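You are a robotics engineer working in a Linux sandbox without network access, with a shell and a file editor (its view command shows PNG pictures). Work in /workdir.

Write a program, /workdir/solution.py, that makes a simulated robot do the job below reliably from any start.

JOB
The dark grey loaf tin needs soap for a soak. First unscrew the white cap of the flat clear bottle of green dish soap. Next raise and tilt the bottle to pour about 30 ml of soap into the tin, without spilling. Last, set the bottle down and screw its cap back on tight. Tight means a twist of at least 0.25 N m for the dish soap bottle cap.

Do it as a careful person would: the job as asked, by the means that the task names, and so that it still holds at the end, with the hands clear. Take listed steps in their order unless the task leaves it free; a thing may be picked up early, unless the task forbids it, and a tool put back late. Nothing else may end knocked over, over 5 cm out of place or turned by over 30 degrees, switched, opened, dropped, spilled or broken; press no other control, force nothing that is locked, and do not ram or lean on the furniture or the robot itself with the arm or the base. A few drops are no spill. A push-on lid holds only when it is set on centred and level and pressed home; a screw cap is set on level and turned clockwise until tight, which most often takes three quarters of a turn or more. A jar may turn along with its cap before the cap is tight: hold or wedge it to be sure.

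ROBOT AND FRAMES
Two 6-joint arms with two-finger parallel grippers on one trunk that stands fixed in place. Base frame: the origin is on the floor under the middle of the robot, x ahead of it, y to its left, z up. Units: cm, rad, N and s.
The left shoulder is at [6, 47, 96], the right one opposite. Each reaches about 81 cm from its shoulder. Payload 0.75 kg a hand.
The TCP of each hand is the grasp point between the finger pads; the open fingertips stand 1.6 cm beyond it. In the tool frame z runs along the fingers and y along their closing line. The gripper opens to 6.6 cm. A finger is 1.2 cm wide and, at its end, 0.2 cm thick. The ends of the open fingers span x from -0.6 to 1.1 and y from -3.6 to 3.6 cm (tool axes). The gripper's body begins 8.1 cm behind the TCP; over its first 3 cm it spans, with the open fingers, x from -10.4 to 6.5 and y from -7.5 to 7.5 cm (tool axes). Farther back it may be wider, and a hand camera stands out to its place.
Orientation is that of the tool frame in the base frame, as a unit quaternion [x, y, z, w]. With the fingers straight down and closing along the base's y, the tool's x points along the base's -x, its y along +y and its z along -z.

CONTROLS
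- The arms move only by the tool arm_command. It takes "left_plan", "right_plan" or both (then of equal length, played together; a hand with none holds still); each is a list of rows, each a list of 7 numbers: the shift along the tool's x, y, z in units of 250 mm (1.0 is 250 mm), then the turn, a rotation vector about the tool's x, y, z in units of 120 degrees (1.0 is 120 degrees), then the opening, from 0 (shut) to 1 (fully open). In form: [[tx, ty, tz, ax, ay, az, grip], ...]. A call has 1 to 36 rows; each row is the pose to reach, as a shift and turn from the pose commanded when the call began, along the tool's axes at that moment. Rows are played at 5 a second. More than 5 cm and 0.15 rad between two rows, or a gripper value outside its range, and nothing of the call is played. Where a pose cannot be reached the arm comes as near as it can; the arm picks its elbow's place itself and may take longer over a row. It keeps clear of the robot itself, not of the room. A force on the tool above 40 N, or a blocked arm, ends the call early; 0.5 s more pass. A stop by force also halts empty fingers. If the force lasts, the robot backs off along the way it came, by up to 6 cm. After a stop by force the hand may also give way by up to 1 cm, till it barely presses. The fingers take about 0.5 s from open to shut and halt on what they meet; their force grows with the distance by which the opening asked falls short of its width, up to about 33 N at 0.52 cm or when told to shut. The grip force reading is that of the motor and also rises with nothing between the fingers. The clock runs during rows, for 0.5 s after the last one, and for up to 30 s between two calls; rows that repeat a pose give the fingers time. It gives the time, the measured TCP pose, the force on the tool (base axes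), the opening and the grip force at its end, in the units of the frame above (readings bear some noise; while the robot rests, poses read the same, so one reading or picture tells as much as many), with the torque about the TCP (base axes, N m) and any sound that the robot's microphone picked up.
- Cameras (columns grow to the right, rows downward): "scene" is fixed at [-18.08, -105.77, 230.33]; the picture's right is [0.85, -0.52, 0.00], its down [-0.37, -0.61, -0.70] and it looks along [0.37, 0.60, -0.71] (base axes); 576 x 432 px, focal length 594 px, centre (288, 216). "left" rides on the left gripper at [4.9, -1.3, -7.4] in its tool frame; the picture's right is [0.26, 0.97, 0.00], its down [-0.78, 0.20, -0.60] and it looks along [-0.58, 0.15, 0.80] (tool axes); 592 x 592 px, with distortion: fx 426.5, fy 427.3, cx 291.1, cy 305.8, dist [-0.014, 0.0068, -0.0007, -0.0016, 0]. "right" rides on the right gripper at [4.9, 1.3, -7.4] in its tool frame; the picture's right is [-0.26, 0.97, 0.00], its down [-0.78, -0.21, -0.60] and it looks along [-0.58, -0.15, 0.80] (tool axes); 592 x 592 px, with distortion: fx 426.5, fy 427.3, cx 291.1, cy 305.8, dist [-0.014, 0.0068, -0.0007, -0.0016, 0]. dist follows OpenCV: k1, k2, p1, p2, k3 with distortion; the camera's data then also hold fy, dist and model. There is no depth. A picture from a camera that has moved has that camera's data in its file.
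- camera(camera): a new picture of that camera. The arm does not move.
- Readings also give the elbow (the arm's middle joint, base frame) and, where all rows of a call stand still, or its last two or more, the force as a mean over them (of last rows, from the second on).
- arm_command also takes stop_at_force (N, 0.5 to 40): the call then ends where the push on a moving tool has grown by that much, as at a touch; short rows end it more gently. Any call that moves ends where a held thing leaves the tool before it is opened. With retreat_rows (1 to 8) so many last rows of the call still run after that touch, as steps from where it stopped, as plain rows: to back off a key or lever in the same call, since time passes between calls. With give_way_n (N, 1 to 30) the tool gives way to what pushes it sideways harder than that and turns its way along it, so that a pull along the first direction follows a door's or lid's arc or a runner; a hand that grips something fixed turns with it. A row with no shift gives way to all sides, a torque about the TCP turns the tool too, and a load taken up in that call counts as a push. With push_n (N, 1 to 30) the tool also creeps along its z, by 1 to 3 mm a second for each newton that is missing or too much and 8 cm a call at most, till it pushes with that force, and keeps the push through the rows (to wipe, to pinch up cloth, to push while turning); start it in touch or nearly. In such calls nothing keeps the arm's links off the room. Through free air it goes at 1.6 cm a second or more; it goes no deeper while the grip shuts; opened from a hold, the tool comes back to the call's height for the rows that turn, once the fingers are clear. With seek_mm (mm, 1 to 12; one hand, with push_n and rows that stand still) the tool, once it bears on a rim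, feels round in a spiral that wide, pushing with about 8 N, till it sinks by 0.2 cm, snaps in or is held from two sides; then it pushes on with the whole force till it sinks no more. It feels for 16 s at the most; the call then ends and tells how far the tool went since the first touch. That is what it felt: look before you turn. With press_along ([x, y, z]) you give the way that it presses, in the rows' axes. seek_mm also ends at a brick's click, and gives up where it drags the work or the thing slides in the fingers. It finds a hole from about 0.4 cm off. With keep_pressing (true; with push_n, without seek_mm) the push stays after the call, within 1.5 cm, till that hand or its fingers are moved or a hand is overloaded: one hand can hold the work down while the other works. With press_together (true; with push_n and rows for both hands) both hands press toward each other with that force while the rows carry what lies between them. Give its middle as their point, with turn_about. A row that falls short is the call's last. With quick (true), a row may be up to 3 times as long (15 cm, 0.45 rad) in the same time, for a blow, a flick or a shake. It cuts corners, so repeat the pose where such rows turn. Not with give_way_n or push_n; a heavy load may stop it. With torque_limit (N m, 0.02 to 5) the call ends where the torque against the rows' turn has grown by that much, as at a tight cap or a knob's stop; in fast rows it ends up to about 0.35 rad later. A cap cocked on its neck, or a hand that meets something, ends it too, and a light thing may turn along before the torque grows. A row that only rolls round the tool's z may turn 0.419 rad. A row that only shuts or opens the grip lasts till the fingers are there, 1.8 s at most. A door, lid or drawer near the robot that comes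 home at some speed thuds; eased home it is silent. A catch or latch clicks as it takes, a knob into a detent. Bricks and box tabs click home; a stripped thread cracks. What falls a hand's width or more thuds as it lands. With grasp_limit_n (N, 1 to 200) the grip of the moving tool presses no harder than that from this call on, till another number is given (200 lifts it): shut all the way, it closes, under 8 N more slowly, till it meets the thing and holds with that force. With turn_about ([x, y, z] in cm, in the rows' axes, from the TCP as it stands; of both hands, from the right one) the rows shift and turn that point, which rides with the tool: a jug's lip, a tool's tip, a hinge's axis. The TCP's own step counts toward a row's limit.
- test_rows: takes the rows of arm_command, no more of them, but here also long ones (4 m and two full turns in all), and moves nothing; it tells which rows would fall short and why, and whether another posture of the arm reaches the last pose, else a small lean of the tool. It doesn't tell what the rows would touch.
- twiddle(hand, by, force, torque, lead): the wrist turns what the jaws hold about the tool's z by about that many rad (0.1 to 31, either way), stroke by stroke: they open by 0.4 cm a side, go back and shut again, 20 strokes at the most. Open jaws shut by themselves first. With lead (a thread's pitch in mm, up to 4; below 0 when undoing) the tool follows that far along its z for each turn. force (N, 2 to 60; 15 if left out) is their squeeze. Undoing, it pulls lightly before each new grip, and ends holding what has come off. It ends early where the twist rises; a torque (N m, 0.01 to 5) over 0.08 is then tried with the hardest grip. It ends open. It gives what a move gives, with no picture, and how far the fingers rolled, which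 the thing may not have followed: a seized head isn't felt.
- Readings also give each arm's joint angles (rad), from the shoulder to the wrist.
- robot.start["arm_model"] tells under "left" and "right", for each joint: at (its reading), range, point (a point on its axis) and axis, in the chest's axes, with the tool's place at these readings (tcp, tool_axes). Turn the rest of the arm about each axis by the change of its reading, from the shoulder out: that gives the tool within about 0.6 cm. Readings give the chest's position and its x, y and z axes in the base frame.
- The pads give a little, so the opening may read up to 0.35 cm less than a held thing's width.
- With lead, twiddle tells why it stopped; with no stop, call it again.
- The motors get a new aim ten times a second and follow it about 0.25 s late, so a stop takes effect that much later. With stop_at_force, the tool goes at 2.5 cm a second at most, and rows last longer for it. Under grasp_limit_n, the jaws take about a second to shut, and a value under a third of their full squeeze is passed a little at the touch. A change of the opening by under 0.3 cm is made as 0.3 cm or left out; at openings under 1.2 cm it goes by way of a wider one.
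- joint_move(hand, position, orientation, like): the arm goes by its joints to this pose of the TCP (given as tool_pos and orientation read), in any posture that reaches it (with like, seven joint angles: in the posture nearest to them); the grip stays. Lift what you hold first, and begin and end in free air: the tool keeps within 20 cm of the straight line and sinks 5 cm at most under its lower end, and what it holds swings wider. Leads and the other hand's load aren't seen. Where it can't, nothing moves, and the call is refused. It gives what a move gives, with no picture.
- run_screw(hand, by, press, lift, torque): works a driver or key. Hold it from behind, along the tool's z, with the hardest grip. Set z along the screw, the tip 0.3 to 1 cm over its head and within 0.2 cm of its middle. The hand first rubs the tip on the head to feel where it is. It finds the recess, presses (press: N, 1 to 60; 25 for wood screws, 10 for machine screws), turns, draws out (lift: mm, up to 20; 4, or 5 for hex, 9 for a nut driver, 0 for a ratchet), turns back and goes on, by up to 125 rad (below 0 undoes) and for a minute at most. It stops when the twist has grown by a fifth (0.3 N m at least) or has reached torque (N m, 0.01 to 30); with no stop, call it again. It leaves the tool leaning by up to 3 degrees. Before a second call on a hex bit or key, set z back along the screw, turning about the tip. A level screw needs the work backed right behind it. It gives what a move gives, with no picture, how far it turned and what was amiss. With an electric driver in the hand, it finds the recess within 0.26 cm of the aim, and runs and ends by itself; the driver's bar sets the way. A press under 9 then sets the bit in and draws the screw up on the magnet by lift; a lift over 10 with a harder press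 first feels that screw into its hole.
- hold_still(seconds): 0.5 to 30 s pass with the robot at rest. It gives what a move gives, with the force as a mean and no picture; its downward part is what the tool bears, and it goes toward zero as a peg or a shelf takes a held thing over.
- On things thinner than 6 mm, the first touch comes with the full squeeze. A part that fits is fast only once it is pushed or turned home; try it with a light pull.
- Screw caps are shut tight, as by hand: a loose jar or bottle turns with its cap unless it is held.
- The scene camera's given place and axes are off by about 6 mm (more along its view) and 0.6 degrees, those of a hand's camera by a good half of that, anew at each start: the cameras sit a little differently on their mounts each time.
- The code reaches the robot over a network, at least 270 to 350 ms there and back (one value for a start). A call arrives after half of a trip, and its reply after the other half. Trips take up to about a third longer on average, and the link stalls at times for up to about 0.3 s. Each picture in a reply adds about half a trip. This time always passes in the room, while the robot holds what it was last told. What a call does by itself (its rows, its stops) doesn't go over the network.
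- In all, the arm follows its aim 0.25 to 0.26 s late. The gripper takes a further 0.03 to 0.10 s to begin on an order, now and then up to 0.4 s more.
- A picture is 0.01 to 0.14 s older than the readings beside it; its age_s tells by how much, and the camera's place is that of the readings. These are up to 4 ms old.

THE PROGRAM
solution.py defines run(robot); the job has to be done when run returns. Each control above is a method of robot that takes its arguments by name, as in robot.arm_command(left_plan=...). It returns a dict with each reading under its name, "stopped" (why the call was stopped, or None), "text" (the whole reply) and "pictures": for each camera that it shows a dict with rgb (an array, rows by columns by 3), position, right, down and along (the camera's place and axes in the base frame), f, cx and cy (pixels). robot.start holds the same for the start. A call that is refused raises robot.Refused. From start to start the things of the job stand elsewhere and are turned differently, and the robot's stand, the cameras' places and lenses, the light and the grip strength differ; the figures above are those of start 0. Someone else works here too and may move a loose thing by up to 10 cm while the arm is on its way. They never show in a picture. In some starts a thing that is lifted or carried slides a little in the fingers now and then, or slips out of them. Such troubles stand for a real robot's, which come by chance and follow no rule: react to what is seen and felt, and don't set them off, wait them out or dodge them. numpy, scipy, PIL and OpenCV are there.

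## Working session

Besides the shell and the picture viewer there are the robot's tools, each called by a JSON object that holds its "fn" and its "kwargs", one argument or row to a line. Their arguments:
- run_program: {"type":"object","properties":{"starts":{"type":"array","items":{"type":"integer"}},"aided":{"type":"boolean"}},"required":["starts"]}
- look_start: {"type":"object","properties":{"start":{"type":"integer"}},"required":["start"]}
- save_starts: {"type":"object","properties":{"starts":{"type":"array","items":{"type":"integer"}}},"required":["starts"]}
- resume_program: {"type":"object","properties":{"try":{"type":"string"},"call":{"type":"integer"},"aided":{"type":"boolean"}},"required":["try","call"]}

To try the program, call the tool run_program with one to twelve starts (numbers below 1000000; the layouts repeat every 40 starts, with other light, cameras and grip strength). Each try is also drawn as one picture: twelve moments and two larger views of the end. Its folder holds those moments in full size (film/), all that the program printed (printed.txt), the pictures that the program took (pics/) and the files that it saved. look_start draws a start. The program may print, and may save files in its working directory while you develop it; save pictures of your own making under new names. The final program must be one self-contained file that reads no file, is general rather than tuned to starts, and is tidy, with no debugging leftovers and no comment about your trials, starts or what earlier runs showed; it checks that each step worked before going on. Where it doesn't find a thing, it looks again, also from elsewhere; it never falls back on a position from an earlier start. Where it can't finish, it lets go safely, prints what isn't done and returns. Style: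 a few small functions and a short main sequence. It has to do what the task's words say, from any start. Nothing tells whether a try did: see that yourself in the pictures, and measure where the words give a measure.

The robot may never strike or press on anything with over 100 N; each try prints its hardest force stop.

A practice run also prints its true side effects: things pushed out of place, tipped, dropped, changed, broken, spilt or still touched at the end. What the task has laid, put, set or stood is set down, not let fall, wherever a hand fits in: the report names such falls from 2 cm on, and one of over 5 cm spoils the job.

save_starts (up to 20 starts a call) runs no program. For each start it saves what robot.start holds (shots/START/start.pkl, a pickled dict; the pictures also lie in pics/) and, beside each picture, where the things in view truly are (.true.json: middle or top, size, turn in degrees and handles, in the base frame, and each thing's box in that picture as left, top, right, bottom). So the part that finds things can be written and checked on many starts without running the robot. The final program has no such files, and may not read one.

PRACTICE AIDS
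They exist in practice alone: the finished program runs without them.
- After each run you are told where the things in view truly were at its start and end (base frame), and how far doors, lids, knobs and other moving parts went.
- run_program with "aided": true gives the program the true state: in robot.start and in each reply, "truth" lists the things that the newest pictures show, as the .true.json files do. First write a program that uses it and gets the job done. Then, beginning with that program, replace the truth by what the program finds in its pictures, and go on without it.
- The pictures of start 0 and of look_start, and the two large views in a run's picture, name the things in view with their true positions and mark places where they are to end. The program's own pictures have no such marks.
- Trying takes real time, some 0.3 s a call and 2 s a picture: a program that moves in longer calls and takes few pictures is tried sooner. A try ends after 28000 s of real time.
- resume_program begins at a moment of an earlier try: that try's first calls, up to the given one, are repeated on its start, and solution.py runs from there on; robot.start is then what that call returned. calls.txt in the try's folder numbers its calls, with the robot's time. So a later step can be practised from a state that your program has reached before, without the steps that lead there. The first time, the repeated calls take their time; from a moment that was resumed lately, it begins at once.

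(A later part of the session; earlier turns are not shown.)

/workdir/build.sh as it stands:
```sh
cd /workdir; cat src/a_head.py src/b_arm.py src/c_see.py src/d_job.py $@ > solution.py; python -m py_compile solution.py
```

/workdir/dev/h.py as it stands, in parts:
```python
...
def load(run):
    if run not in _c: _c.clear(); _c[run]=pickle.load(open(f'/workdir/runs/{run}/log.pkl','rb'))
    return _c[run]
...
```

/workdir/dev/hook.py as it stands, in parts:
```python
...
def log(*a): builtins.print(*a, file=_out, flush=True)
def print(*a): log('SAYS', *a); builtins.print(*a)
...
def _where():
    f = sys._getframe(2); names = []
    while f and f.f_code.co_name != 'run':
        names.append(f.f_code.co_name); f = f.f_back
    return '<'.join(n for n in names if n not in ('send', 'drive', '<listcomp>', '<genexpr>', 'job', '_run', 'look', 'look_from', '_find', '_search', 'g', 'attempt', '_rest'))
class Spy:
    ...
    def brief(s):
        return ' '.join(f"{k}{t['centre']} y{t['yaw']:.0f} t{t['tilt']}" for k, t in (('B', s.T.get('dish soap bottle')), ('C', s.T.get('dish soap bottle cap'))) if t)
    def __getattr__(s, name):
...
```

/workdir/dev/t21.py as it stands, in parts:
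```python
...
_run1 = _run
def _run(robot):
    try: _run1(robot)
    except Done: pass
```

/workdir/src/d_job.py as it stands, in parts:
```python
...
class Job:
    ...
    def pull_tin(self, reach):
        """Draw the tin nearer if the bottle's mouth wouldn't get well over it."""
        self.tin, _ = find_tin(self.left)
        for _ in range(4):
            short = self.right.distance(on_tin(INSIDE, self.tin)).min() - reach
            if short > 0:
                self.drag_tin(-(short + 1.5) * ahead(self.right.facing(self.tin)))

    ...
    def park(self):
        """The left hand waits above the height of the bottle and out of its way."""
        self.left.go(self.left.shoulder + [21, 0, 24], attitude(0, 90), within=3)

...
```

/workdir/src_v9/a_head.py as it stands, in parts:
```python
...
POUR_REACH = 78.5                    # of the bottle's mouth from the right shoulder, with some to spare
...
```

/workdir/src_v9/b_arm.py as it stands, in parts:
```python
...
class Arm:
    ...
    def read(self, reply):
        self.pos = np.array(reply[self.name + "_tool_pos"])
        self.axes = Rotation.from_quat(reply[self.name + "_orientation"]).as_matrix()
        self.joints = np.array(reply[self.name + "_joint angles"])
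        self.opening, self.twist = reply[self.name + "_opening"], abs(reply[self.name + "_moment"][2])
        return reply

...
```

{"fn": "run_program", "kwargs": {
  "starts": [143,144,145,146,147,148,149,150,151,152,153,154],
  "aided": true
}}

```text
start 143: the program ran to its end; ended at 476 s after 220 calls; force stops 0; side effects: none; picture: runs/059_start143/film.png
truly, at the start (base frame, cm): dish soap bottle middle [62.0, -16.0, 100.7], turned 63.0 degrees; loaf tin middle [52.0, 12.0, 93.5], turned -90.0 degrees; dish brush middle [32.0, 70.0, 92.0], turned -90.0 degrees; mug of coffee middle [59.0, 61.5, 94.7], turned -120.0 degrees; porridge bowl middle [60.5, 33.5, 93.4], turned -90.0 degrees; used fork middle [60.0, 46.0, 91.1], turned -6.0 degrees; greasy spoon middle [60.0, 51.0, 90.9], turned 3.0 degrees; dish soap bottle cap middle [62.0, -16.0, 110.8], turned 63.0 degrees
truly, at the end (base frame, cm): dish soap bottle middle [32.3, 19.7, 100.7], turned 68.0 degrees; loaf tin middle [52.0, 12.0, 93.5], turned -90.0 degrees; dish soap bottle cap middle [32.3, 19.7, 110.8], turned 124.0 degrees; top drawer middle [47.5, 8.4, 77.4], slid to 0.0 (shut 0.0, open 42.0); porridge bowl middle [60.5, 33.5, 93.4], turned -90.0 degrees; mug of coffee middle [59.0, 61.5, 94.7], turned -120.0 degrees
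truly, parts that move: tap spout turns from 0 (shut) to -70 (open) degrees: 0 at the start, 0 to 0 on the way, 0 at the end; tap lever turns from 0 (shut) to 26 (open) degrees: 0 at the start, 0 to 0 on the way, 0 at the end; tap temperature collar turns from 0 (shut) to 88 (open) degrees: -0 at the start, -0 to -0 on the way, -0 at the end; spray bottle trigger turns from 0 (shut) to 20 (open) degrees: -0 at the start, -0 to -0 on the way, -0 at the end; top drawer slides from 0 (shut) to 420 (open) mm: 0 at the start, 0 to 0 on the way, 0 at the end; kettle switch turns from 0 (shut) to 14 (open) degrees: 0 at the start, 0 to 0 on the way, 0 at the end
About 27 ml of 30 ml are in the tin; the cap is tight.

start 144: the program ran to its end; ended at 550 s after 241 calls; force stops 0; side effects: none; picture: runs/059_start144/film.png
truly, at the start (base frame, cm): dish soap bottle middle [57.6, -14.1, 100.7], turned 131.0 degrees; loaf tin middle [50.2, 12.9, 93.5], turned 2.0 degrees; dish brush middle [32.0, 70.0, 92.0], turned -90.0 degrees; mug of coffee middle [59.0, 61.5, 94.7], turned -120.0 degrees; porridge bowl middle [60.5, 33.5, 93.4], turned -90.0 degrees; used fork middle [60.0, 46.0, 91.1], turned -6.0 degrees; greasy spoon middle [60.0, 51.0, 90.9], turned 3.0 degrees; dish soap bottle cap middle [57.6, -14.1, 110.8], turned 131.0 degrees
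truly, at the end (base frame, cm): dish soap bottle middle [31.1, 15.9, 100.7], turned -116.0 degrees; loaf tin middle [50.2, 12.9, 93.5], turned 2.0 degrees; dish soap bottle cap middle [31.1, 15.9, 110.8], turned -53.0 degrees; top drawer middle [47.5, 8.4, 77.4], slid to 0.0 (shut 0.0, open 42.0); dish brush middle [32.0, 70.0, 92.0], turned -90.0 degrees
truly, parts that move: top drawer slides from 0 (shut) to 420 (open) mm: 0 at the start, 0 to 0 on the way, 0 at the end; tap lever turns from 0 (shut) to 26 (open) degrees: 0 at the start, 0 to 0 on the way, 0 at the end; spray bottle trigger turns from 0 (shut) to 20 (open) degrees: -0 at the start, -0 to -0 on the way, -0 at the end; kettle switch turns from 0 (shut) to 14 (open) degrees: 0 at the start, 0 to 0 on the way, 0 at the end; second drawer slides from 0 (shut) to 420 (open) mm: 0 at the start, 0 to 0 on the way, 0 at the end
Beginning again: the bottle slid in the right hand
About 27 ml of 30 ml are in the tin; the cap is tight.

start 145: the program ran to its end; ended at 475 s after 207 calls; force stops 0; side effects: none; picture: runs/059_start145/film.png
truly, at the start (base frame, cm): dish soap bottle middle [49.4, -4.8, 100.7], turned -12.0 degrees; loaf tin middle [54.3, 20.1, 93.5], turned 86.0 degrees; porridge bowl middle [60.5, 43.5, 93.4], turned -90.0 degrees; dish brush middle [32.0, 80.0, 92.0], turned -90.0 degrees; used fork middle [60.0, 56.0, 91.1], turned -6.0 degrees; greasy spoon middle [60.0, 61.0, 90.9], turned 3.0 degrees; mug of coffee middle [59.0, 71.5, 94.7], turned -120.0 degrees
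truly, at the end (base frame, cm): dish soap bottle middle [33.2, 18.7, 100.7], turned 61.0 degrees; loaf tin middle [54.3, 20.1, 93.5], turned 86.0 degrees; dish soap bottle cap middle [33.2, 18.7, 110.8], turned 114.0 degrees
truly, parts that move: top drawer slides from 0 (shut) to 420 (open) mm: 0 at the start, 0 to 0 on the way, 0 at the end; second drawer slides from 0 (shut) to 420 (open) mm: 0 at the start, 0 to 0 on the way, 0 at the end; spray bottle trigger turns from 0 (shut) to 20 (open) degrees: -0 at the start, -0 to -0 on the way, -0 at the end
About 28 ml of 30 ml are in the tin; the cap is tight.

start 146: the program ran to its end; ended at 480 s after 221 calls; force stops 0; side effects: none; picture: runs/059_start146/film.png
truly, at the start (base frame, cm): dish soap bottle middle [47.7, -5.6, 100.7], turned 177.0 degrees; loaf tin middle [51.5, 20.3, 93.5], turned -94.0 degrees; porridge bowl middle [60.5, 43.5, 93.4], turned -90.0 degrees; dish brush middle [32.0, 80.0, 92.0], turned -90.0 degrees; used fork middle [60.0, 56.0, 91.1], turned -6.0 degrees; greasy spoon middle [60.0, 61.0, 90.9], turned 3.0 degrees; mug of coffee middle [59.0, 71.5, 94.7], turned -120.0 degrees
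truly, at the end (base frame, cm): dish soap bottle middle [30.8, 20.9, 100.7], turned -111.0 degrees; loaf tin middle [51.5, 20.3, 93.5], turned -94.0 degrees; dish soap bottle cap middle [30.8, 20.9, 110.8], turned -53.0 degrees
truly, parts that move: top drawer slides from 0 (shut) to 420 (open) mm: 0 at the start, 0 to 0 on the way, 0 at the end; spray bottle trigger turns from 0 (shut) to 20 (open) degrees: -0 at the start, -0 to -0 on the way, -0 at the end
About 31 ml of 30 ml are in the tin; the cap is tight.

start 147: the program ran to its end; ended at 481 s after 223 calls; force stops 0; side effects: none; picture: runs/059_start147/film.png
truly, at the start (base frame, cm): dish soap bottle middle [53.3, -6.1, 100.7], turned -120.0 degrees; loaf tin middle [52.0, 20.0, 93.5], turned -68.0 degrees; porridge bowl middle [60.5, 43.5, 93.4], turned -90.0 degrees; dish brush middle [32.0, 80.0, 92.0], turned -90.0 degrees; used fork middle [60.0, 56.0, 91.1], turned -6.0 degrees; greasy spoon middle [60.0, 61.0, 90.9], turned 3.0 degrees; mug of coffee middle [59.0, 71.5, 94.7], turned -120.0 degrees
truly, at the end (base frame, cm): dish soap bottle middle [33.4, 21.1, 100.7], turned -116.0 degrees; loaf tin middle [52.0, 20.0, 93.5], turned -68.0 degrees; dish soap bottle cap middle [33.4, 21.1, 110.8], turned -46.0 degrees; top drawer middle [47.5, 18.4, 77.4], slid to 0.0 (shut 0.0, open 42.0); porridge bowl middle [60.5, 43.5, 93.4], turned -90.0 degrees; used mug middle [71.0, 6.5, 94.7], turned -140.0 degrees
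truly, parts that move: tap lever turns from 0 (shut) to 26 (open) degrees: 0 at the start, 0 to 0 on the way, 0 at the end; top drawer slides from 0 (shut) to 420 (open) mm: 0 at the start, 0 to 0 on the way, 0 at the end; second drawer slides from 0 (shut) to 420 (open) mm: 0 at the start, 0 to 0 on the way, 0 at the end; spray bottle trigger turns from 0 (shut) to 20 (open) degrees: -0 at the start, -0 to -0 on the way, -0 at the end
About 29 ml of 30 ml are in the tin; the cap is tight.

start 148: the program ran to its end; ended at 424 s after 201 calls; force stops 0; side effects: none; picture: runs/059_start148/film.png
truly, at the start (base frame, cm): dish soap bottle middle [52.8, -11.5, 100.7], turned -143.0 degrees; loaf tin middle [54.2, 14.1, 93.5], turned -10.0 degrees; dish brush middle [32.0, 70.0, 92.0], turned -90.0 degrees; mug of coffee middle [59.0, 61.5, 94.7], turned -120.0 degrees; porridge bowl middle [60.5, 33.5, 93.4], turned -90.0 degrees; used fork middle [60.0, 46.0, 91.1], turned -6.0 degrees; greasy spoon middle [60.0, 51.0, 90.9], turned 3.0 degrees; dish soap bottle cap middle [52.8, -11.5, 110.8], turned -143.0 degrees
truly, at the end (base frame, cm): dish soap bottle middle [32.2, 19.5, 100.7], turned -113.0 degrees; loaf tin middle [54.2, 14.1, 93.5], turned -10.0 degrees; dish soap bottle cap middle [32.2, 19.5, 110.8], turned -60.0 degrees; top drawer middle [47.5, 8.4, 77.4], slid to 0.0 (shut 0.0, open 42.0); dish brush middle [32.0, 70.0, 92.0], turned -90.0 degrees
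truly, parts that move: top drawer slides from 0 (shut) to 420 (open) mm: 0 at the start, 0 to 0 on the way, 0 at the end; kettle lid turns from 0 (shut) to 82 (open) degrees: -0 at the start, -0 to -0 on the way, -0 at the end; kettle switch turns from 0 (shut) to 14 (open) degrees: 0 at the start, 0 to 0 on the way, 0 at the end
About 29 ml of 30 ml are in the tin; the cap is tight.

start 149: the program ran to its end; ended at 515 s after 237 calls; force stops 0; side effects: none; picture: runs/059_start149/film.png
truly, at the start (base frame, cm): dish soap bottle middle [68.1, -18.2, 100.7], turned 54.0 degrees; loaf tin middle [55.2, 6.8, 93.5], turned 93.0 degrees; dish brush middle [32.0, 70.0, 92.0], turned -90.0 degrees; mug of coffee middle [59.0, 61.5, 94.7], turned -120.0 degrees; porridge bowl middle [60.5, 33.5, 93.4], turned -90.0 degrees; used fork middle [60.0, 46.0, 91.1], turned -6.0 degrees; greasy spoon middle [60.0, 51.0, 90.9], turned 3.0 degrees
truly, at the end (base frame, cm): dish soap bottle middle [36.9, 19.4, 100.7], turned 61.0 degrees; loaf tin middle [55.2, 6.8, 93.5], turned 92.0 degrees; dish soap bottle cap middle [36.9, 19.4, 110.8], turned 130.0 degrees; used mug middle [71.0, -3.5, 94.7], turned -140.0 degrees; porridge bowl middle [60.5, 33.5, 93.4], turned -90.0 degrees
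truly, parts that move: tap spout turns from 0 (shut) to -70 (open) degrees: 0 at the start, 0 to 0 on the way, 0 at the end; tap lever turns from 0 (shut) to 26 (open) degrees: 0 at the start, 0 to 0 on the way, 0 at the end; tap temperature collar turns from 0 (shut) to 88 (open) degrees: -0 at the start, -0 to -0 on the way, -0 at the end; top drawer slides from 0 (shut) to 420 (open) mm: 0 at the start, 0 to 0 on the way, 0 at the end; kettle lid turns from 0 (shut) to 82 (open) degrees: -0 at the start, -0 to -0 on the way, -0 at the end; spray bottle trigger turns from 0 (shut) to 20 (open) degrees: -0 at the start, -0 to -0 on the way, -0 at the end
About 32 ml of 30 ml are in the tin; the cap is tight.

start 150: the program ran to its end; ended at 491 s after 227 calls; force stops 0; side effects: none; picture: runs/059_start150/film.png
truly, at the start (base frame, cm): dish soap bottle middle [63.2, -6.4, 100.7], turned -43.0 degrees; loaf tin middle [52.2, 26.8, 93.5], turned -175.0 degrees; porridge bowl middle [60.5, 43.5, 93.4], turned -90.0 degrees; dish brush middle [32.0, 80.0, 92.0], turned -90.0 degrees; used fork middle [60.0, 56.0, 91.1], turned -6.0 degrees; greasy spoon middle [60.0, 61.0, 90.9], turned 3.0 degrees; mug of coffee middle [59.0, 71.5, 94.7], turned -120.0 degrees
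truly, at the end (base frame, cm): dish soap bottle middle [32.3, 18.9, 100.7], turned 68.0 degrees; loaf tin middle [50.7, 24.2, 93.5], turned -173.0 degrees; dish soap bottle cap middle [32.3, 18.9, 110.8], turned 121.0 degrees; top drawer middle [47.5, 18.4, 77.4], slid to 0.0 (shut 0.0, open 42.0); dish brush middle [32.0, 80.0, 92.0], turned -90.0 degrees; porridge bowl middle [60.5, 43.5, 93.4], turned -90.0 degrees
truly, parts that move: top drawer slides from 0 (shut) to 420 (open) mm: 0 at the start, 0 to 0 on the way, 0 at the end; kettle switch turns from 0 (shut) to 14 (open) degrees: 0 at the start, 0 to 0 on the way, 0 at the end; tap spout turns from 0 (shut) to -70 (open) degrees: 0 at the start, 0 to 0 on the way, 0 at the end; tap lever turns from 0 (shut) to 26 (open) degrees: 0 at the start, 0 to 0 on the way, 0 at the end; tap temperature collar turns from 0 (shut) to 88 (open) degrees: -0 at the start, -0 to -0 on the way, -0 at the end; spray bottle trigger turns from 0 (shut) to 20 (open) degrees: -0 at the start, -0 to -0 on the way, -0 at the end; second drawer slides from 0 (shut) to 420 (open) mm: 0 at the start, 0 to 0 on the way, 0 at the end
About 27 ml of 30 ml are in the tin; the cap is tight.

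start 151: the program ran to its end; ended at 468 s after 215 calls; force stops 0; side effects: none; picture: runs/059_start151/film.png
truly, at the start (base frame, cm): dish soap bottle middle [56.3, -23.2, 100.7], turned -172.0 degrees; loaf tin middle [50.5, 10.0, 93.5], turned 115.0 degrees; dish soap bottle cap middle [56.3, -23.2, 110.8], turned -172.0 degrees; dish brush middle [32.0, 70.0, 92.0], turned -90.0 degrees; mug of coffee middle [59.0, 61.5, 94.7], turned -120.0 degrees; porridge bowl middle [60.5, 33.5, 93.4], turned -90.0 degrees; used fork middle [60.0, 46.0, 91.1], turned -6.0 degrees; greasy spoon middle [60.0, 51.0, 90.9], turned 3.0 degrees
truly, at the end (base frame, cm): dish soap bottle middle [29.0, 22.3, 100.7], turned -110.0 degrees; loaf tin middle [50.5, 10.0, 93.5], turned 115.0 degrees; dish soap bottle cap middle [29.0, 22.3, 110.8], turned -57.0 degrees; top drawer middle [47.5, 8.4, 77.4], slid to 0.0 (shut 0.0, open 42.0); mug of coffee middle [59.0, 61.5, 94.7], turned -120.0 degrees
truly, parts that move: tap spout turns from 0 (shut) to -70 (open) degrees: 0 at the start, 0 to 0 on the way, 0 at the end; tap lever turns from 0 (shut) to 26 (open) degrees: 0 at the start, 0 to 0 on the way, 0 at the end; tap temperature collar turns from 0 (shut) to 88 (open) degrees: -0 at the start, -0 to -0 on the way, -0 at the end; top drawer slides from 0 (shut) to 420 (open) mm: 0 at the start, 0 to 0 on the way, 0 at the end; kettle switch turns from 0 (shut) to 14 (open) degrees: 0 at the start, 0 to 0 on the way, 0 at the end; spray bottle trigger turns from 0 (shut) to 20 (open) degrees: -0 at the start, -0 to -0 on the way, -0 at the end; kettle lid turns from 0 (shut) to 82 (open) degrees: -0 at the start, -0 to -0 on the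 way, -0 at the end
About 28 ml of 30 ml are in the tin; the cap is tight.

start 152: the program ran to its end; ended at 516 s after 223 calls; force stops 0; side effects: loaf tin was pushed out of place; picture: runs/059_start152/film.png
truly, at the start (base frame, cm): dish soap bottle middle [56.4, -8.0, 100.7], turned -39.0 degrees; loaf tin middle [53.4, 24.5, 93.5], turned 9.0 degrees; porridge bowl middle [60.5, 43.5, 93.4], turned -90.0 degrees; dish brush middle [32.0, 80.0, 92.0], turned -90.0 degrees; used fork middle [60.0, 56.0, 91.1], turned -6.0 degrees; greasy spoon middle [60.0, 61.0, 90.9], turned 3.0 degrees; mug of coffee middle [59.0, 71.5, 94.7], turned -120.0 degrees
truly, at the end (base frame, cm): dish soap bottle middle [31.0, 12.0, 100.7], turned 68.0 degrees; loaf tin middle [45.4, 22.9, 93.5], turned 10.0 degrees; dish soap bottle cap middle [31.0, 12.0, 110.8], turned 118.0 degrees; top drawer middle [47.5, 18.4, 77.4], slid to 0.0 (shut 0.0, open 42.0); dish brush middle [32.0, 80.0, 92.0], turned -90.0 degrees; porridge bowl middle [60.5, 43.5, 93.4], turned -90.0 degrees
truly, parts that move: top drawer slides from 0 (shut) to 420 (open) mm: 0 at the start, 0 to 0 on the way, 0 at the end; kettle switch turns from 0 (shut) to 14 (open) degrees: 0 at the start, 0 to 0 on the way, 0 at the end; second drawer slides from 0 (shut) to 420 (open) mm: 0 at the start, 0 to 0 on the way, 0 at the end; tap spout turns from 0 (shut) to -70 (open) degrees: 0 at the start, 0 to 0 on the way, 0 at the end; tap lever turns from 0 (shut) to 26 (open) degrees: 0 at the start, 0 to 0 on the way, 0 at the end; tap temperature collar turns from 0 (shut) to 88 (open) degrees: -0 at the start, -0 to -0 on the way, -0 at the end; spray bottle trigger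 turns from 0 (shut) to 20 (open) degrees: -0 at the start, -0 to -0 on the way, -0 at the end
About 29 ml of 30 ml are in the tin; the cap is tight.

start 153: the program ran to its end; ended at 484 s after 208 calls; force stops 0; side effects: none; picture: runs/059_start153/film.png
truly, at the start (base frame, cm): dish soap bottle middle [55.7, -6.0, 100.7], turned -117.0 degrees; loaf tin middle [55.3, 19.1, 93.5], turned 87.0 degrees; porridge bowl middle [60.5, 43.5, 93.4], turned -90.0 degrees; dish brush middle [32.0, 80.0, 92.0], turned -90.0 degrees; used fork middle [60.0, 56.0, 91.1], turned -6.0 degrees; greasy spoon middle [60.0, 61.0, 90.9], turned 3.0 degrees; mug of coffee middle [59.0, 71.5, 94.7], turned -120.0 degrees
truly, at the end (base frame, cm): dish soap bottle middle [32.7, 18.1, 100.7], turned -116.0 degrees; loaf tin middle [55.3, 19.1, 93.5], turned 87.0 degrees; dish soap bottle cap middle [32.7, 18.1, 110.8], turned -62.0 degrees; top drawer middle [47.5, 18.4, 77.4], slid to 0.0 (shut 0.0, open 42.0); porridge bowl middle [60.5, 43.5, 93.4], turned -90.0 degrees
truly, parts that move: tap lever turns from 0 (shut) to 26 (open) degrees: 0 at the start, 0 to 0 on the way, 0 at the end; top drawer slides from 0 (shut) to 420 (open) mm: 0 at the start, 0 to 0 on the way, 0 at the end; tap temperature collar turns from 0 (shut) to 88 (open) degrees: -0 at the start, -0 to -0 on the way, -0 at the end; second drawer slides from 0 (shut) to 420 (open) mm: 0 at the start, 0 to 0 on the way, 0 at the end; spray bottle trigger turns from 0 (shut) to 20 (open) degrees: -0 at the start, -0 to -0 on the way, -0 at the end
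About 29 ml of 30 ml are in the tin; the cap is tight.

start 154: the program ran to its end; ended at 451 s after 211 calls; force stops 0; side effects: none; picture: runs/059_start154/film.png
truly, at the start (base frame, cm): dish soap bottle middle [54.9, -0.8, 100.7], turned 46.0 degrees; loaf tin middle [52.8, 24.6, 93.5], turned -164.0 degrees; porridge bowl middle [60.5, 43.5, 93.4], turned -90.0 degrees; dish brush middle [32.0, 80.0, 92.0], turned -90.0 degrees; used fork middle [60.0, 56.0, 91.1], turned -6.0 degrees; greasy spoon middle [60.0, 61.0, 90.9], turned 3.0 degrees; mug of coffee middle [59.0, 71.5, 94.7], turned -120.0 degrees
truly, at the end (base frame, cm): dish soap bottle middle [33.4, 18.9, 100.7], turned 68.0 degrees; loaf tin middle [52.4, 23.9, 93.5], turned -161.0 degrees; dish soap bottle cap middle [33.4, 18.9, 110.8], turned 121.0 degrees; top drawer middle [47.5, 18.4, 77.4], slid to 0.0 (shut 0.0, open 42.0); dish brush middle [32.0, 80.0, 92.0], turned -90.0 degrees; porridge bowl middle [60.5, 43.5, 93.4], turned -90.0 degrees
truly, parts that move: top drawer slides from 0 (shut) to 420 (open) mm: 0 at the start, 0 to 0 on the way, 0 at the end; second drawer slides from 0 (shut) to 420 (open) mm: 0 at the start, 0 to 0 on the way, 0 at the end; spray bottle trigger turns from 0 (shut) to 20 (open) degrees: -0 at the start, -0 to -0 on the way, -0 at the end
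About 29 ml of 30 ml are in the tin; the cap is tight.
```

```bash
cd /workdir; python dev/sum.py 059 | sed 's/B\[.*| /| /' | cut -c1-250; grep -v LAG runs/059_start152/out.txt | head -26 | sed 's/ q\[.*F\[/ F[/; s/ B\[.*t0 C.*t0//' | cut -c1-200; grep -E "FIT TIN|NOTE (drag|choose)" runs/059_start152/out.txt | cut -c1-120
```

```text
143 476s T.64 B.48 C.72 O.48 stir1 str2 Mz.52,.54 | dry9 4,8,14,18,20,24,27 at[-0.4 0.1] off[-0.2 0.3] shown0.8
144 550s T.77 B.51 C.74 O.46 stir1 str2 Mz.41,.52 | "Beginning again: the bottle slid in the right hand"; dry7 4,10,12,16,19,24,27 at[0.8 1.6] off[1.1 -1.5] shown1.0
145 474s T.68 B.49 C.74 O.46 stir1 str2 Mz.36,.57 | dry8 2,8,10,15,15,22,22,28 at[2.4 1.0] off[-0.8 -1.3] shown0.8
146 480s T.72 B.50 C.74 O.44 stir1 str2 Mz.53,.55 | dry7 3,7,11,15,18,23,26,30 at[1.0 2.1] off[-1.2 -1.7] shown0.9
147 480s T.75 B.49 C.79 O.43 stir1 str2 Mz.45,.5 | dry7 2,6,10,14,18,21,25,29 at[1.6 -2.5] off[0.6 1.9] shown1.0
148 424s T.82 B.51 C.81 O.44 stir1 str2 Mz.61,.55 | dry8 5,11,15,19,22,24,29 at[-0.1 0.3] off[0.3 -0.1] shown1.0
149 515s T.62 B.48 C.79 O.42 stir1 str2 Mz.5,.54 | dry7 2,6,9,14,18,20,26,26,32 at[-0.7 2.5] off[0.1 2.6] shown0.9
150 491s T.80 B.50 C.82 O.47 stir1 str2 Mz.35,.58 | drag_tin dragged=[-1.38 -1.5 0.]; dry8 2,7,11,15,19,22,27 at[-2.5 -1.5] off[-1.5 -0.9] shown1.0
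151 468s T.59 B.45 C.72 O.46 stir1 str2 Mz.42,.52 | dry7 2,6,10,15,18,21,25,28 at[-1.2 -0.1] off[1.2 0.0] shown0.9
152 516s T.81 B.49 C.74 O.48 stir1 str2 Mz.57,.52 | drag_tin dragged=[-1.38 -2.24 0.]; dry9 1,6,10,14,19,23,29 at[1.9 -0.6] off[-1.4 -1.5] shown1.0
153 484s T.72 B.50 C.71 O.44 stir1 str2 Mz.34,.48 | dry7 1,6,8,16,16,25,24,29 at[-2.1 -0.0] off[-0.1 -0.] shown0.8
154 451s T.74 B.49 C.79 O.46 stir1 str2 Mz.56,.49 | drag_tin dragged=[-0.47 -0.69 0.]; dry8 1,6,9,14,18,20,23,26,29 at[-4.0 -0.5] off[-0.6 -0.2] shown0.9
1 7s l go<overview<find_tin<pull_tin [ 38.33  29.02 130.4 ] o6.6 F[ -9.   6. -16.] Mz0.05 B[56.4, -8.0, 100.7] y-39 t0  
2 10s l go<overview<find_tin<pull_tin [ 37.69  24.86 134.33] o6.6 F[ -9.   7. -18.] Mz0.12  
3 PIC0 left overview<find_tin<pull_tin
   FIT TIN 0.84 [53.94 25.8  90.13 11.02 -1.69  1.72] err[0.54 1.3  0.13] yaw2
4 19s l go<drag_tin<pull_tin [ 42.96  30.25 119.28] o6.6 F[-1. -1.  3.] Mz0.01  
5 23s l go<drag_tin<pull_tin [ 43.23  32.18 115.98] o6.6 F[ 4. -2.  9.] Mz-0.02  
6 25s l go<drag_tin<pull_tin [ 45.17  31.13 102.55] o6.6 F[ 3. -1.  6.] Mz0.02  
7 28s l go<drag_tin<pull_tin [46.05 30.74 96.22] o6.6 F[ 3. -1.  7.] Mz-0.02  
8 29s l fingers<drag_tin<pull_tin [46.04 30.82 96.09] o0.79 F[ 4. -0.  8.] Mz-0.15  
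9 31s l go<drag_tin<pull_tin [44.79 28.67 97.04] o0.62 F[17. -4.  5.] Mz0.2  
10 32s l go<drag_tin<pull_tin [44.52 28.21 96.75] o0.65 F[ 3.  3. 10.] Mz0.11  
11 33s l rest<withdraw<drag_tin<pull_tin [44.51 28.2  96.73] o0.65 F[-2.  3. -1.] Mz-0.11  
12 35s l fingers<withdraw<drag_tin<pull_tin [44.51 28.18 96.75] o6.6 F[-3.  1. -1.] Mz0.0  
13 37s l go<withdraw<drag_tin<pull_tin [ 43.55  28.83 103.09] o6.6 F[-1. -1. -9.] Mz-0.01  
14 40s l go<drag_tin<pull_tin [ 41.73  29.94 116.04] o6.6 F[ -1.  -0. -10.] Mz0.02  
15 47s l go<overview<find_tin<drag_tin<pull_tin [ 38.95  25.11 130.02] o6.6 F[ 3. -2. -0.] Mz0.1  
16 51s l go<overview<find_tin<drag_tin<pull_tin [ 37.19  24.48 134.59] o6.6 F[ 4. -2.  1.] Mz0.05  
17 PIC1 left overview<find_tin<drag_tin<pull_tin
   FIT TIN 0.84 [43.66 22.17 89.49 12.6   0.97 -1.69] err[-1.74 -0.73 -0.51] yaw3
   NOTE drag_tin dragged=[-1.38 -2.24  0.  ] 
18 60s r go<overview<find_bottle<open_bottle [ 38.19 -23.61 136.07] o6.6 F[ -7.  -8. -17.] Mz0.03  
19 62s r go<overview<find_bottle<open_bottle [ 38.16 -23.44 136.27] o6.6 F[ -8.  -7. -20.] Mz0.0  
20 PIC2 right overview<find_bottle<open_bottle
   FIT BOTTLE 0.62 [ 55.04  -8.53  90.63 317.03   0.77  -5.13] err[-1.36 -0.53  0.63] yaw-4
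21 72s r go<close_in<from_front<find_bottle<open_bottle [ 45.77 -16.29 118.54] o6.6 F[1. 1. 7.] Mz-0.01  
22 PIC3 right close_in<from_front<find_bottle<open_bottle
   FIT TIN 0.84 [53.94 25.8  90.13 11.02 -1.69  1.72] err[0.54 1.3  0.13] yaw2
   FIT TIN 0.84 [43.66 22.17 89.49 12.6   0.97 -1.69] err[-1.74 -0.73 -0.51] yaw3
   NOTE drag_tin dragged=[-1.38 -2.24  0.  ] 
   FIT TIN 0.84 [46.55 22.9  89.67 11.7  -0.2   2.56] err[ 1.15  0.   -0.33] yaw2
   NOTE choose_spot spot=[28.75 13.   90.  ] 
   FIT TIN 0.81 [46.18 23.78 89.86 12.04  1.13  1.92] err[ 0.78  0.88 -0.14] yaw2
```

```bash
cd /workdir && ls runs/059_start152 runs/059_start152/film; cat runs/059_start152/printed.txt; python - <<'E'
import glob,pickle,numpy as np,re
for d in sorted(glob.glob('/workdir/runs/0[2345]*')):
    try: L=pickle.load(open(d+'/log.pkl','rb'))
    except Exception: continue
    for name in ('loaf tin','dish soap bottle'):
        last=None
        for i,p in enumerate(L):
            t=[t for t in p['r'].get('truth',[]) if t['name']==name]
            if not t: continue
            c=np.array(t[0]['centre'][:2])
            if last is not None and np.linalg.norm(c-last)>3 and (name=='loaf tin' or 'find_bottle' in p['tag'] and 'close_in' in p['tag']): print(d[14:],name,i,p['tag'][:50],last,c)
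            last=c
E
```

```text
runs/059_start152:
calls.txt
film
film.png
log.pkl
out.txt
pics
printed.txt
solution.py

runs/059_start152/film:
00_0s.png
01_25s.png
02_61s.png
03_94s.png
04_121s.png
05_142s.png
06_190s.png
07_236s.png
08_304s.png
09_356s.png
10_441s.png
11_516s.png
About 29 ml of 30 ml are in the tin; the cap is tight.
020_start0 loaf tin 35 overview<find_tin<pull_tin [57.4 20.9] [54.8 17.3]
020_start17 loaf tin 1 overview<find_tin<pull_tin [67.1 22. ] [61.9 21.4]
020_start17 loaf tin 64 side_view [60.  19.3] [66.3 26.7]
024_start17 loaf tin 1 overview<find_tin<drag_tin<pull_tin [67.1 22. ] [61.7 16.3]
024_start17 loaf tin 40 overview<find_tin<drag_tin<return_tin [61.7 16.3] [66.6 22.9]
027_start57 loaf tin 1 overview<find_tin<drag_tin<pull_tin [67.1 22. ] [61.8 17. ]
027_start57 loaf tin 35 overview<find_tin<drag_tin<return_tin [61.8 17. ] [66.3 22.5]
027_start70 loaf tin 37 overview<find_tin<drag_tin<return_tin [50.6 24.5] [52.1 28.8]
027_start77 loaf tin 2 overview<find_tin<drag_tin<pull_tin [51.  22.5] [43.1 18.4]
042_start93 dish soap bottle 17 close_in<from_front<find_bottle<open_bottle [27.1 44.4] [35.3 31.2]
054_start97 loaf tin 1 overview<find_tin<drag_tin<pull_tin [67.1 22. ] [61.8 16.6]
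054_start97 loaf tin 37 overview<find_tin<drag_tin<return_tin [61.8 16.6] [66.4 22.5]
056_start137 loaf tin 1 overview<find_tin<drag_tin<pull_tin [67.1 22. ] [62.2 16.5]
056_start137 loaf tin 37 overview<find_tin<drag_tin<return_tin [62.2 16.5] [66.6 21.5]
059_start150 loaf tin 1 overview<find_tin<drag_tin<pull_tin [52.2 26.8] [50.7 24.2]
059_start152 loaf tin 1 overview<find_tin<drag_tin<pull_tin [53.4 24.5] [45.4 22.9]
```

View /workdir/runs/059_start152/film.png

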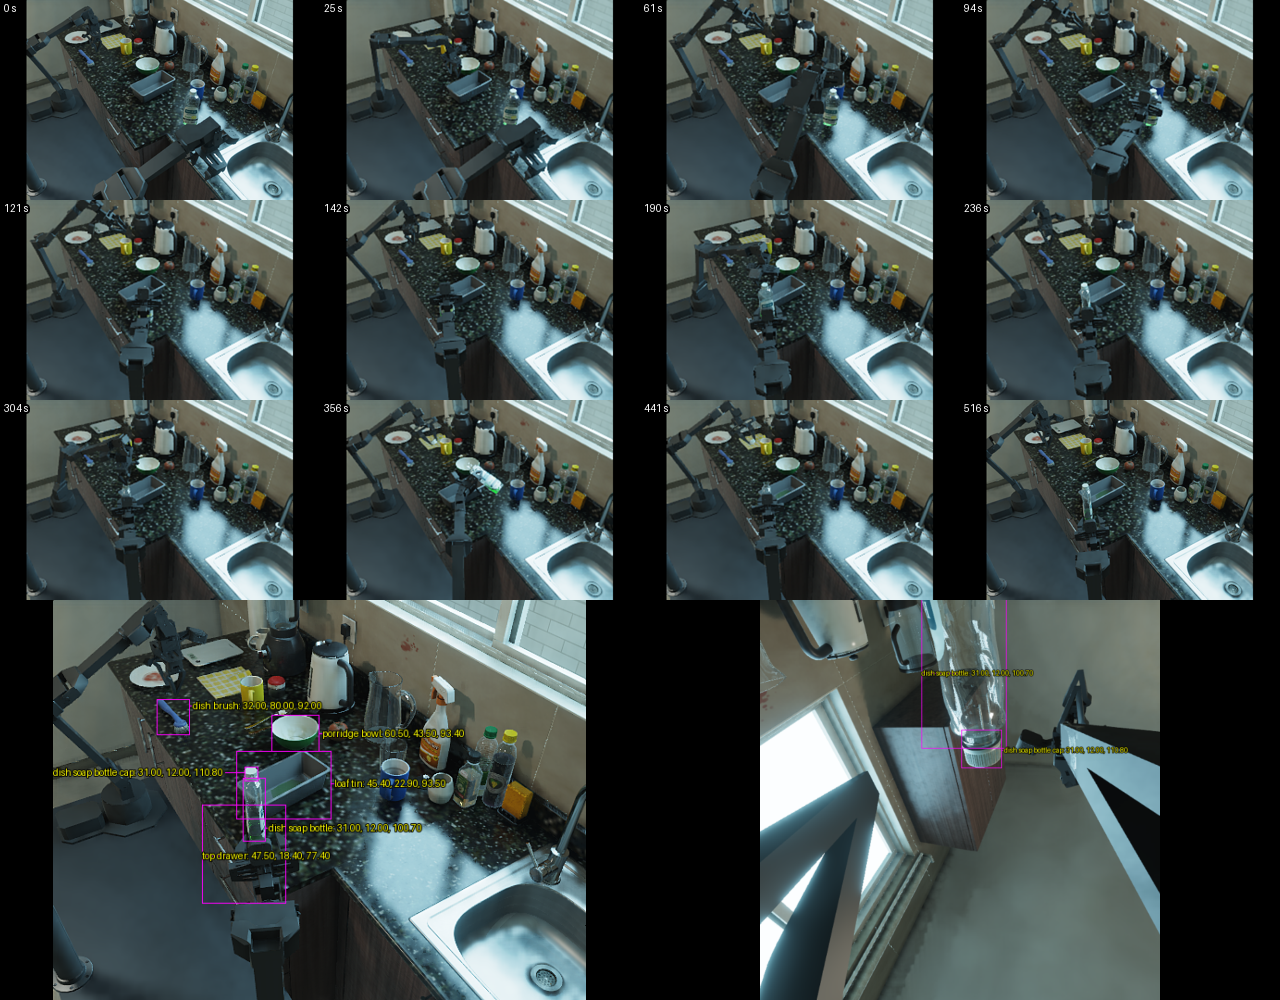

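```bash
cd /workdir && python - <<'E'
from PIL import Image
import numpy as np
d='runs/059_start152/film/'
ims=[Image.open(d+n) for n in ('00_0s.png','01_25s.png','03_94s.png')]
print(ims[0].size); w,h=ims[0].size
box=(int(w*.25),int(h*.2),int(w*.65),int(h*.6))
cs=[np.asarray(i.convert('RGB').crop(box).resize((440,330))) for i in ims]
Image.fromarray(np.hstack(cs)).save('/tmp/v.png')
E
cat dev/jumps.py | head -20; python dev/jumps.py "0[2345]*" | head -20
```

```text
(640, 400)
import re,glob,pickle,sys,numpy as np
num=lambda s:np.array([float(x) for x in re.findall(r'-?\d+\.?\d*',s)])
for d in sorted(sum((glob.glob(f'/workdir/runs/{r}') for r in sys.argv[1:]),[])):
    try: L=pickle.load(open(d+'/log.pkl','rb')); T=open(d+'/out.txt').read().split('\n')
    except Exception: continue
    o=[]; p=None
    for e in L:
        t=[x for x in (e.get('r') or {}).get('truth',[]) if x['name']=='loaf tin']
        if not t: continue
        c=np.array(t[0]['centre'])
        if p is not None and np.linalg.norm(c-p)>.3: o.append(f"T{e.get('n')}:{np.linalg.norm(c-p):.1f}{'d' if 'drag' in e.get('tag','') else ''}")
        p=c
    p=None
    for l in T:
        m=re.match(r'(\d+) (\d+)s (\w) (\S+) \[(.*?)\] o(\S+).*B\[(.*?)\]',l)
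        if not m: continue
        B=num(m[7])
        if p is not None and float(m[6])>6 and m[3]=='r' and np.linalg.norm(B-p)>2: o.append(f"B{m[1]}:{np.linalg.norm(B-p):.1f} {m[4][:22]}")
        p=B
    if o: print(d.split('/')[-1],*o[:6])
020_start0 T276:4.4 T507:1.6
020_start16 B123:3.6 fingers<withdraw<let_g
020_start17 T15:5.2 T28:2.8 T276:9.7
020_start30 T17:2.8 T243:2.5
020_start37 T15:1.4 B247:2.4 fingers<withdraw<let_g
020_start39 T39:0.5
024_start16 B171:2.0 fingers<withdraw<let_g
024_start17 T18:7.9d T249:8.2d
024_start37 T18:1.7d
024_start38 B255:2.1 fingers<withdraw<let_g
025_start16 B140:20.5 go<withdraw<let_go<giv
026_start39 T39:0.7 T108:1.9 B205:2.4 fingers<withdraw<let_g
027_start57 T15:7.3d T228:7.1d
027_start70 T17:2.8d T238:4.6d
027_start77 T17:1.3d T29:8.9d T82:1.3
042_start93 B83:23.0 go<close_in<from_front
045_start101 B163:2.0 fingers<set_down<close
054_start111 B220:2.5 fingers<withdraw<let_g
054_start114 T15:0.8d T27:0.3d
054_start116 B29:15.0 go<withdraw<let_go<ope
```

View /tmp/v.png

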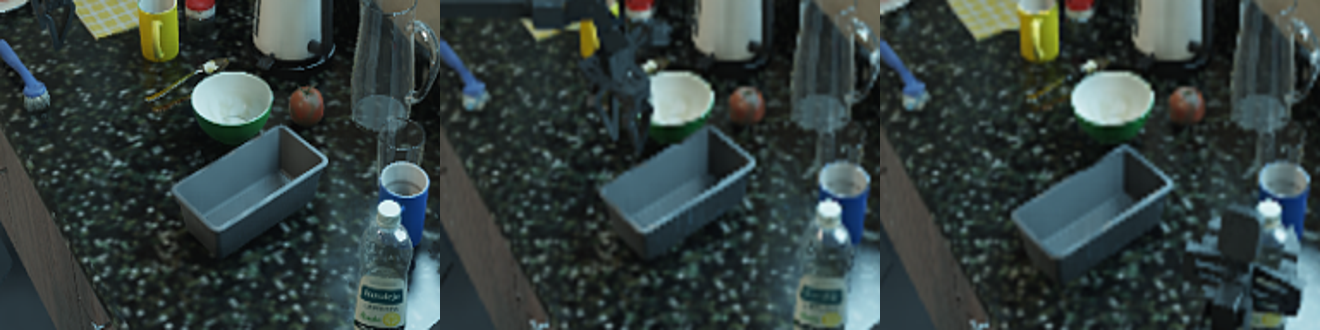

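```bash
cd /workdir && python - <<'E'
s=open('dev/hook.py').read()
s=s.replace("""        return ' '.join(f"{k}{t['centre']}""","""        if 'tin' in _where() and 'loaf tin' in s.T: t = s.T['loaf tin']; return f"TIN{t['centre']} y{t['yaw']:.0f} t{t['tilt']}"
        return ' '.join(f"{k}{t['centre']}""")
open('dev/hook.py','w').write(s)
open('dev/t22.py','w').write('''
def _run(robot):
    job = Job(robot); job.pull_tin(POUR_REACH); job.park()
''')
E
sh build.sh dev/hook.py dev/t22.py; grep -v LAG runs/027_start77/out.txt | sed -n 4,36p | sed 's/ q\[.*F\[/ F[/; s/ B\[.*//' | cut -c1-130
```

```text
   FIT TIN 0.85 [ 53.1   24.33  90.28 -10.75   4.19   0.5 ] err[1.1  1.03 0.28] yaw0
4 19s l go<drag_tin<pull_tin [ 44.2   30.42 117.96] o6.61 F[-10.   5.  -9.] Mz-0.08
5 21s l go<drag_tin<pull_tin [ 44.49  31.43 116.53] o6.61 F[ 2. -1.  8.] Mz-0.07
6 24s l go<drag_tin<pull_tin [ 46.54  31.73 102.65] o6.61 F[18. -8.  6.] Mz0.0
7 26s l go<drag_tin<pull_tin [47.34 31.64 96.54] o6.61 F[ 3. -0.  7.] Mz0.02
8 28s l fingers<drag_tin<pull_tin [47.29 31.5  96.43] o1.06 F[-5.  1.  4.] Mz-0.37
9 29s l go<glide<drag_tin<pull_tin [46.14 29.66 97.23] o0.87 F[17. -4.  7.] Mz0.09
10 30s l go<glide<drag_tin<pull_tin [45.64 28.99 96.89] o0.95 F[ 8.  2. 13.] Mz0.28
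11 31s l rest<withdraw<drag_tin<pull_tin [45.63 28.98 96.86] o0.92 F[2. 0. 2.] Mz-0.01
12 33s l fingers<withdraw<drag_tin<pull_tin [45.51 29.02 96.84] o6.58 F[-1.  1.  1.] Mz0.03
13 35s l go<withdraw<drag_tin<pull_tin [ 44.04  28.67 102.72] o6.58 F[-0.  1. -9.] Mz-0.04
14 37s l go<drag_tin<pull_tin [ 42.54  28.04 114.9 ] o6.58 F[-16.  10. -15.] Mz-0.04
15 45s l go<overview<find_tin<drag_tin<pull_tin [ 38.33  24.97 132.61] o6.58 F[ 5. -3.  1.] Mz0.05
16 47s l go<overview<find_tin<drag_tin<pull_tin [ 37.28  24.92 134.79] o6.58 F[ 6. -7.  9.] Mz0.09
17 PIC1 left overview<find_tin<drag_tin<pull_tin
   FIT TIN 0.86 [51.95 23.73 90.24 -5.97  3.91  0.33] err[0.95 1.23 0.24] yaw0
   NOTE drag_tin dragged=[-1.15 -0.59  0.  ] 
18 56s l go<drag_tin<pull_tin [ 42.31  29.69 118.03] o6.58 F[-2. -0.  2.] Mz0.02
19 59s l go<drag_tin<pull_tin [ 42.44  30.62 116.16] o6.58 F[-2.  0.  2.] Mz-0.08
20 61s l go<drag_tin<pull_tin [ 44.71  30.61 102.49] o6.58 F[ 2. -2.  7.] Mz-0.01
21 63s l go<drag_tin<pull_tin [45.78 30.77 96.49] o6.58 F[ 3. -2.  6.] Mz0.0
22 65s l fingers<drag_tin<pull_tin [45.72 30.85 96.23] o0.0 F[ 4. -3.  6.] Mz0.02
23 66s l rest<withdraw<drag_tin<pull_tin [45.72 30.99 96.19] o0.0 F[-0.  0.  1.] Mz-0.02
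24 68s l fingers<withdraw<drag_tin<pull_tin [45.82 31.1  96.19] o6.58 F[-0. -1. -1.] Mz-0.04
25 70s l go<withdraw<drag_tin<pull_tin [ 44.88  31.43 102.59] o6.58 F[  0.  -0. -10.] Mz0.01
26 72s l go<drag_tin<pull_tin [ 43.    31.28 115.28] o6.58 F[  0.   1. -10.] Mz-0.06
27 80s l go<overview<find_tin<drag_tin<pull_tin [ 39.07  25.35 131.77] o6.58 F[ 2. -0. -6.] Mz0.0
28 83s l go<overview<find_tin<drag_tin<pull_tin [ 37.55  24.79 134.8 ] o6.58 F[ 1.  1. -9.] Mz0.0
29 PIC2 left overview<find_tin<drag_tin<pull_tin
   FIT TIN 0.83 [44.13 19.97 89.71 -5.95  3.29  0.35] err[ 1.03  1.57 -0.29] yaw1
   NOTE drag_tin dragged=[-1.98 -1.87  0.  ] 
30 92s r go<overview<find_bottle<open_bottle [ 38.11 -23.53 136.07] o6.61 F[-10.  -7. -19.] Mz-0.03
31 93s r go<overview<find_bottle<open_bottle [ 38.13 -23.43 136.22] o6.61 F[-5. -3. -6.] Mz-0.03
```

{"fn": "run_program", "kwargs": {
  "starts": [152,77],
  "aided": true
}}

```text
start 152: the program ran to its end; ended at 64 s after 19 calls; force stops 0; side effects: none; picture: runs/060_start152/film.png
truly, at the start (base frame, cm): dish soap bottle middle [56.4, -8.0, 100.7], turned -39.0 degrees; loaf tin middle [53.4, 24.5, 93.5], turned 9.0 degrees; porridge bowl middle [60.5, 43.5, 93.4], turned -90.0 degrees; dish brush middle [32.0, 80.0, 92.0], turned -90.0 degrees; used fork middle [60.0, 56.0, 91.1], turned -6.0 degrees; greasy spoon middle [60.0, 61.0, 90.9], turned 3.0 degrees; mug of coffee middle [59.0, 71.5, 94.7], turned -120.0 degrees
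truly, at the end (base frame, cm): dish soap bottle middle [56.4, -8.0, 100.7], turned -39.0 degrees; loaf tin middle [51.8, 23.9, 93.5], turned 10.0 degrees; dish brush middle [32.0, 80.0, 92.0], turned -90.0 degrees; porridge bowl middle [60.5, 43.5, 93.4], turned -90.0 degrees
truly, parts that move: top drawer slides from 0 (shut) to 420 (open) mm: 0 at the start, 0 to 0 on the way, 0 at the end; kettle switch turns from 0 (shut) to 14 (open) degrees: 0 at the start, 0 to 0 on the way, 0 at the end; second drawer slides from 0 (shut) to 420 (open) mm: 0 at the start, 0 to 0 on the way, 0 at the end

start 77: the program ran to its end; ended at 95 s after 31 calls; force stops 0; side effects: none; picture: runs/060_start77/film.png
truly, at the start (base frame, cm): dish soap bottle middle [57.9, -1.5, 100.7], turned -76.0 degrees; loaf tin middle [52.0, 23.3, 93.5], turned 169.0 degrees; porridge bowl middle [60.5, 43.5, 93.4], turned -90.0 degrees; dish brush middle [32.0, 80.0, 92.0], turned -90.0 degrees; used fork middle [60.0, 56.0, 91.1], turned -6.0 degrees; greasy spoon middle [60.0, 61.0, 90.9], turned 3.0 degrees; mug of coffee middle [59.0, 71.5, 94.7], turned -120.0 degrees
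truly, at the end (base frame, cm): dish soap bottle middle [57.9, -1.5, 100.7], turned -76.0 degrees; loaf tin middle [49.1, 17.8, 93.5], turned 174.0 degrees; dish brush middle [32.0, 80.0, 92.0], turned -90.0 degrees; porridge bowl middle [60.5, 43.5, 93.4], turned -90.0 degrees
truly, parts that move: top drawer slides from 0 (shut) to 420 (open) mm: 0 at the start, 0 to 0 on the way, 0 at the end; kettle switch turns from 0 (shut) to 14 (open) degrees: 0 at the start, 0 to 0 on the way, 0 at the end; second drawer slides from 0 (shut) to 420 (open) mm: 0 at the start, 0 to 0 on the way, 0 at the end
```

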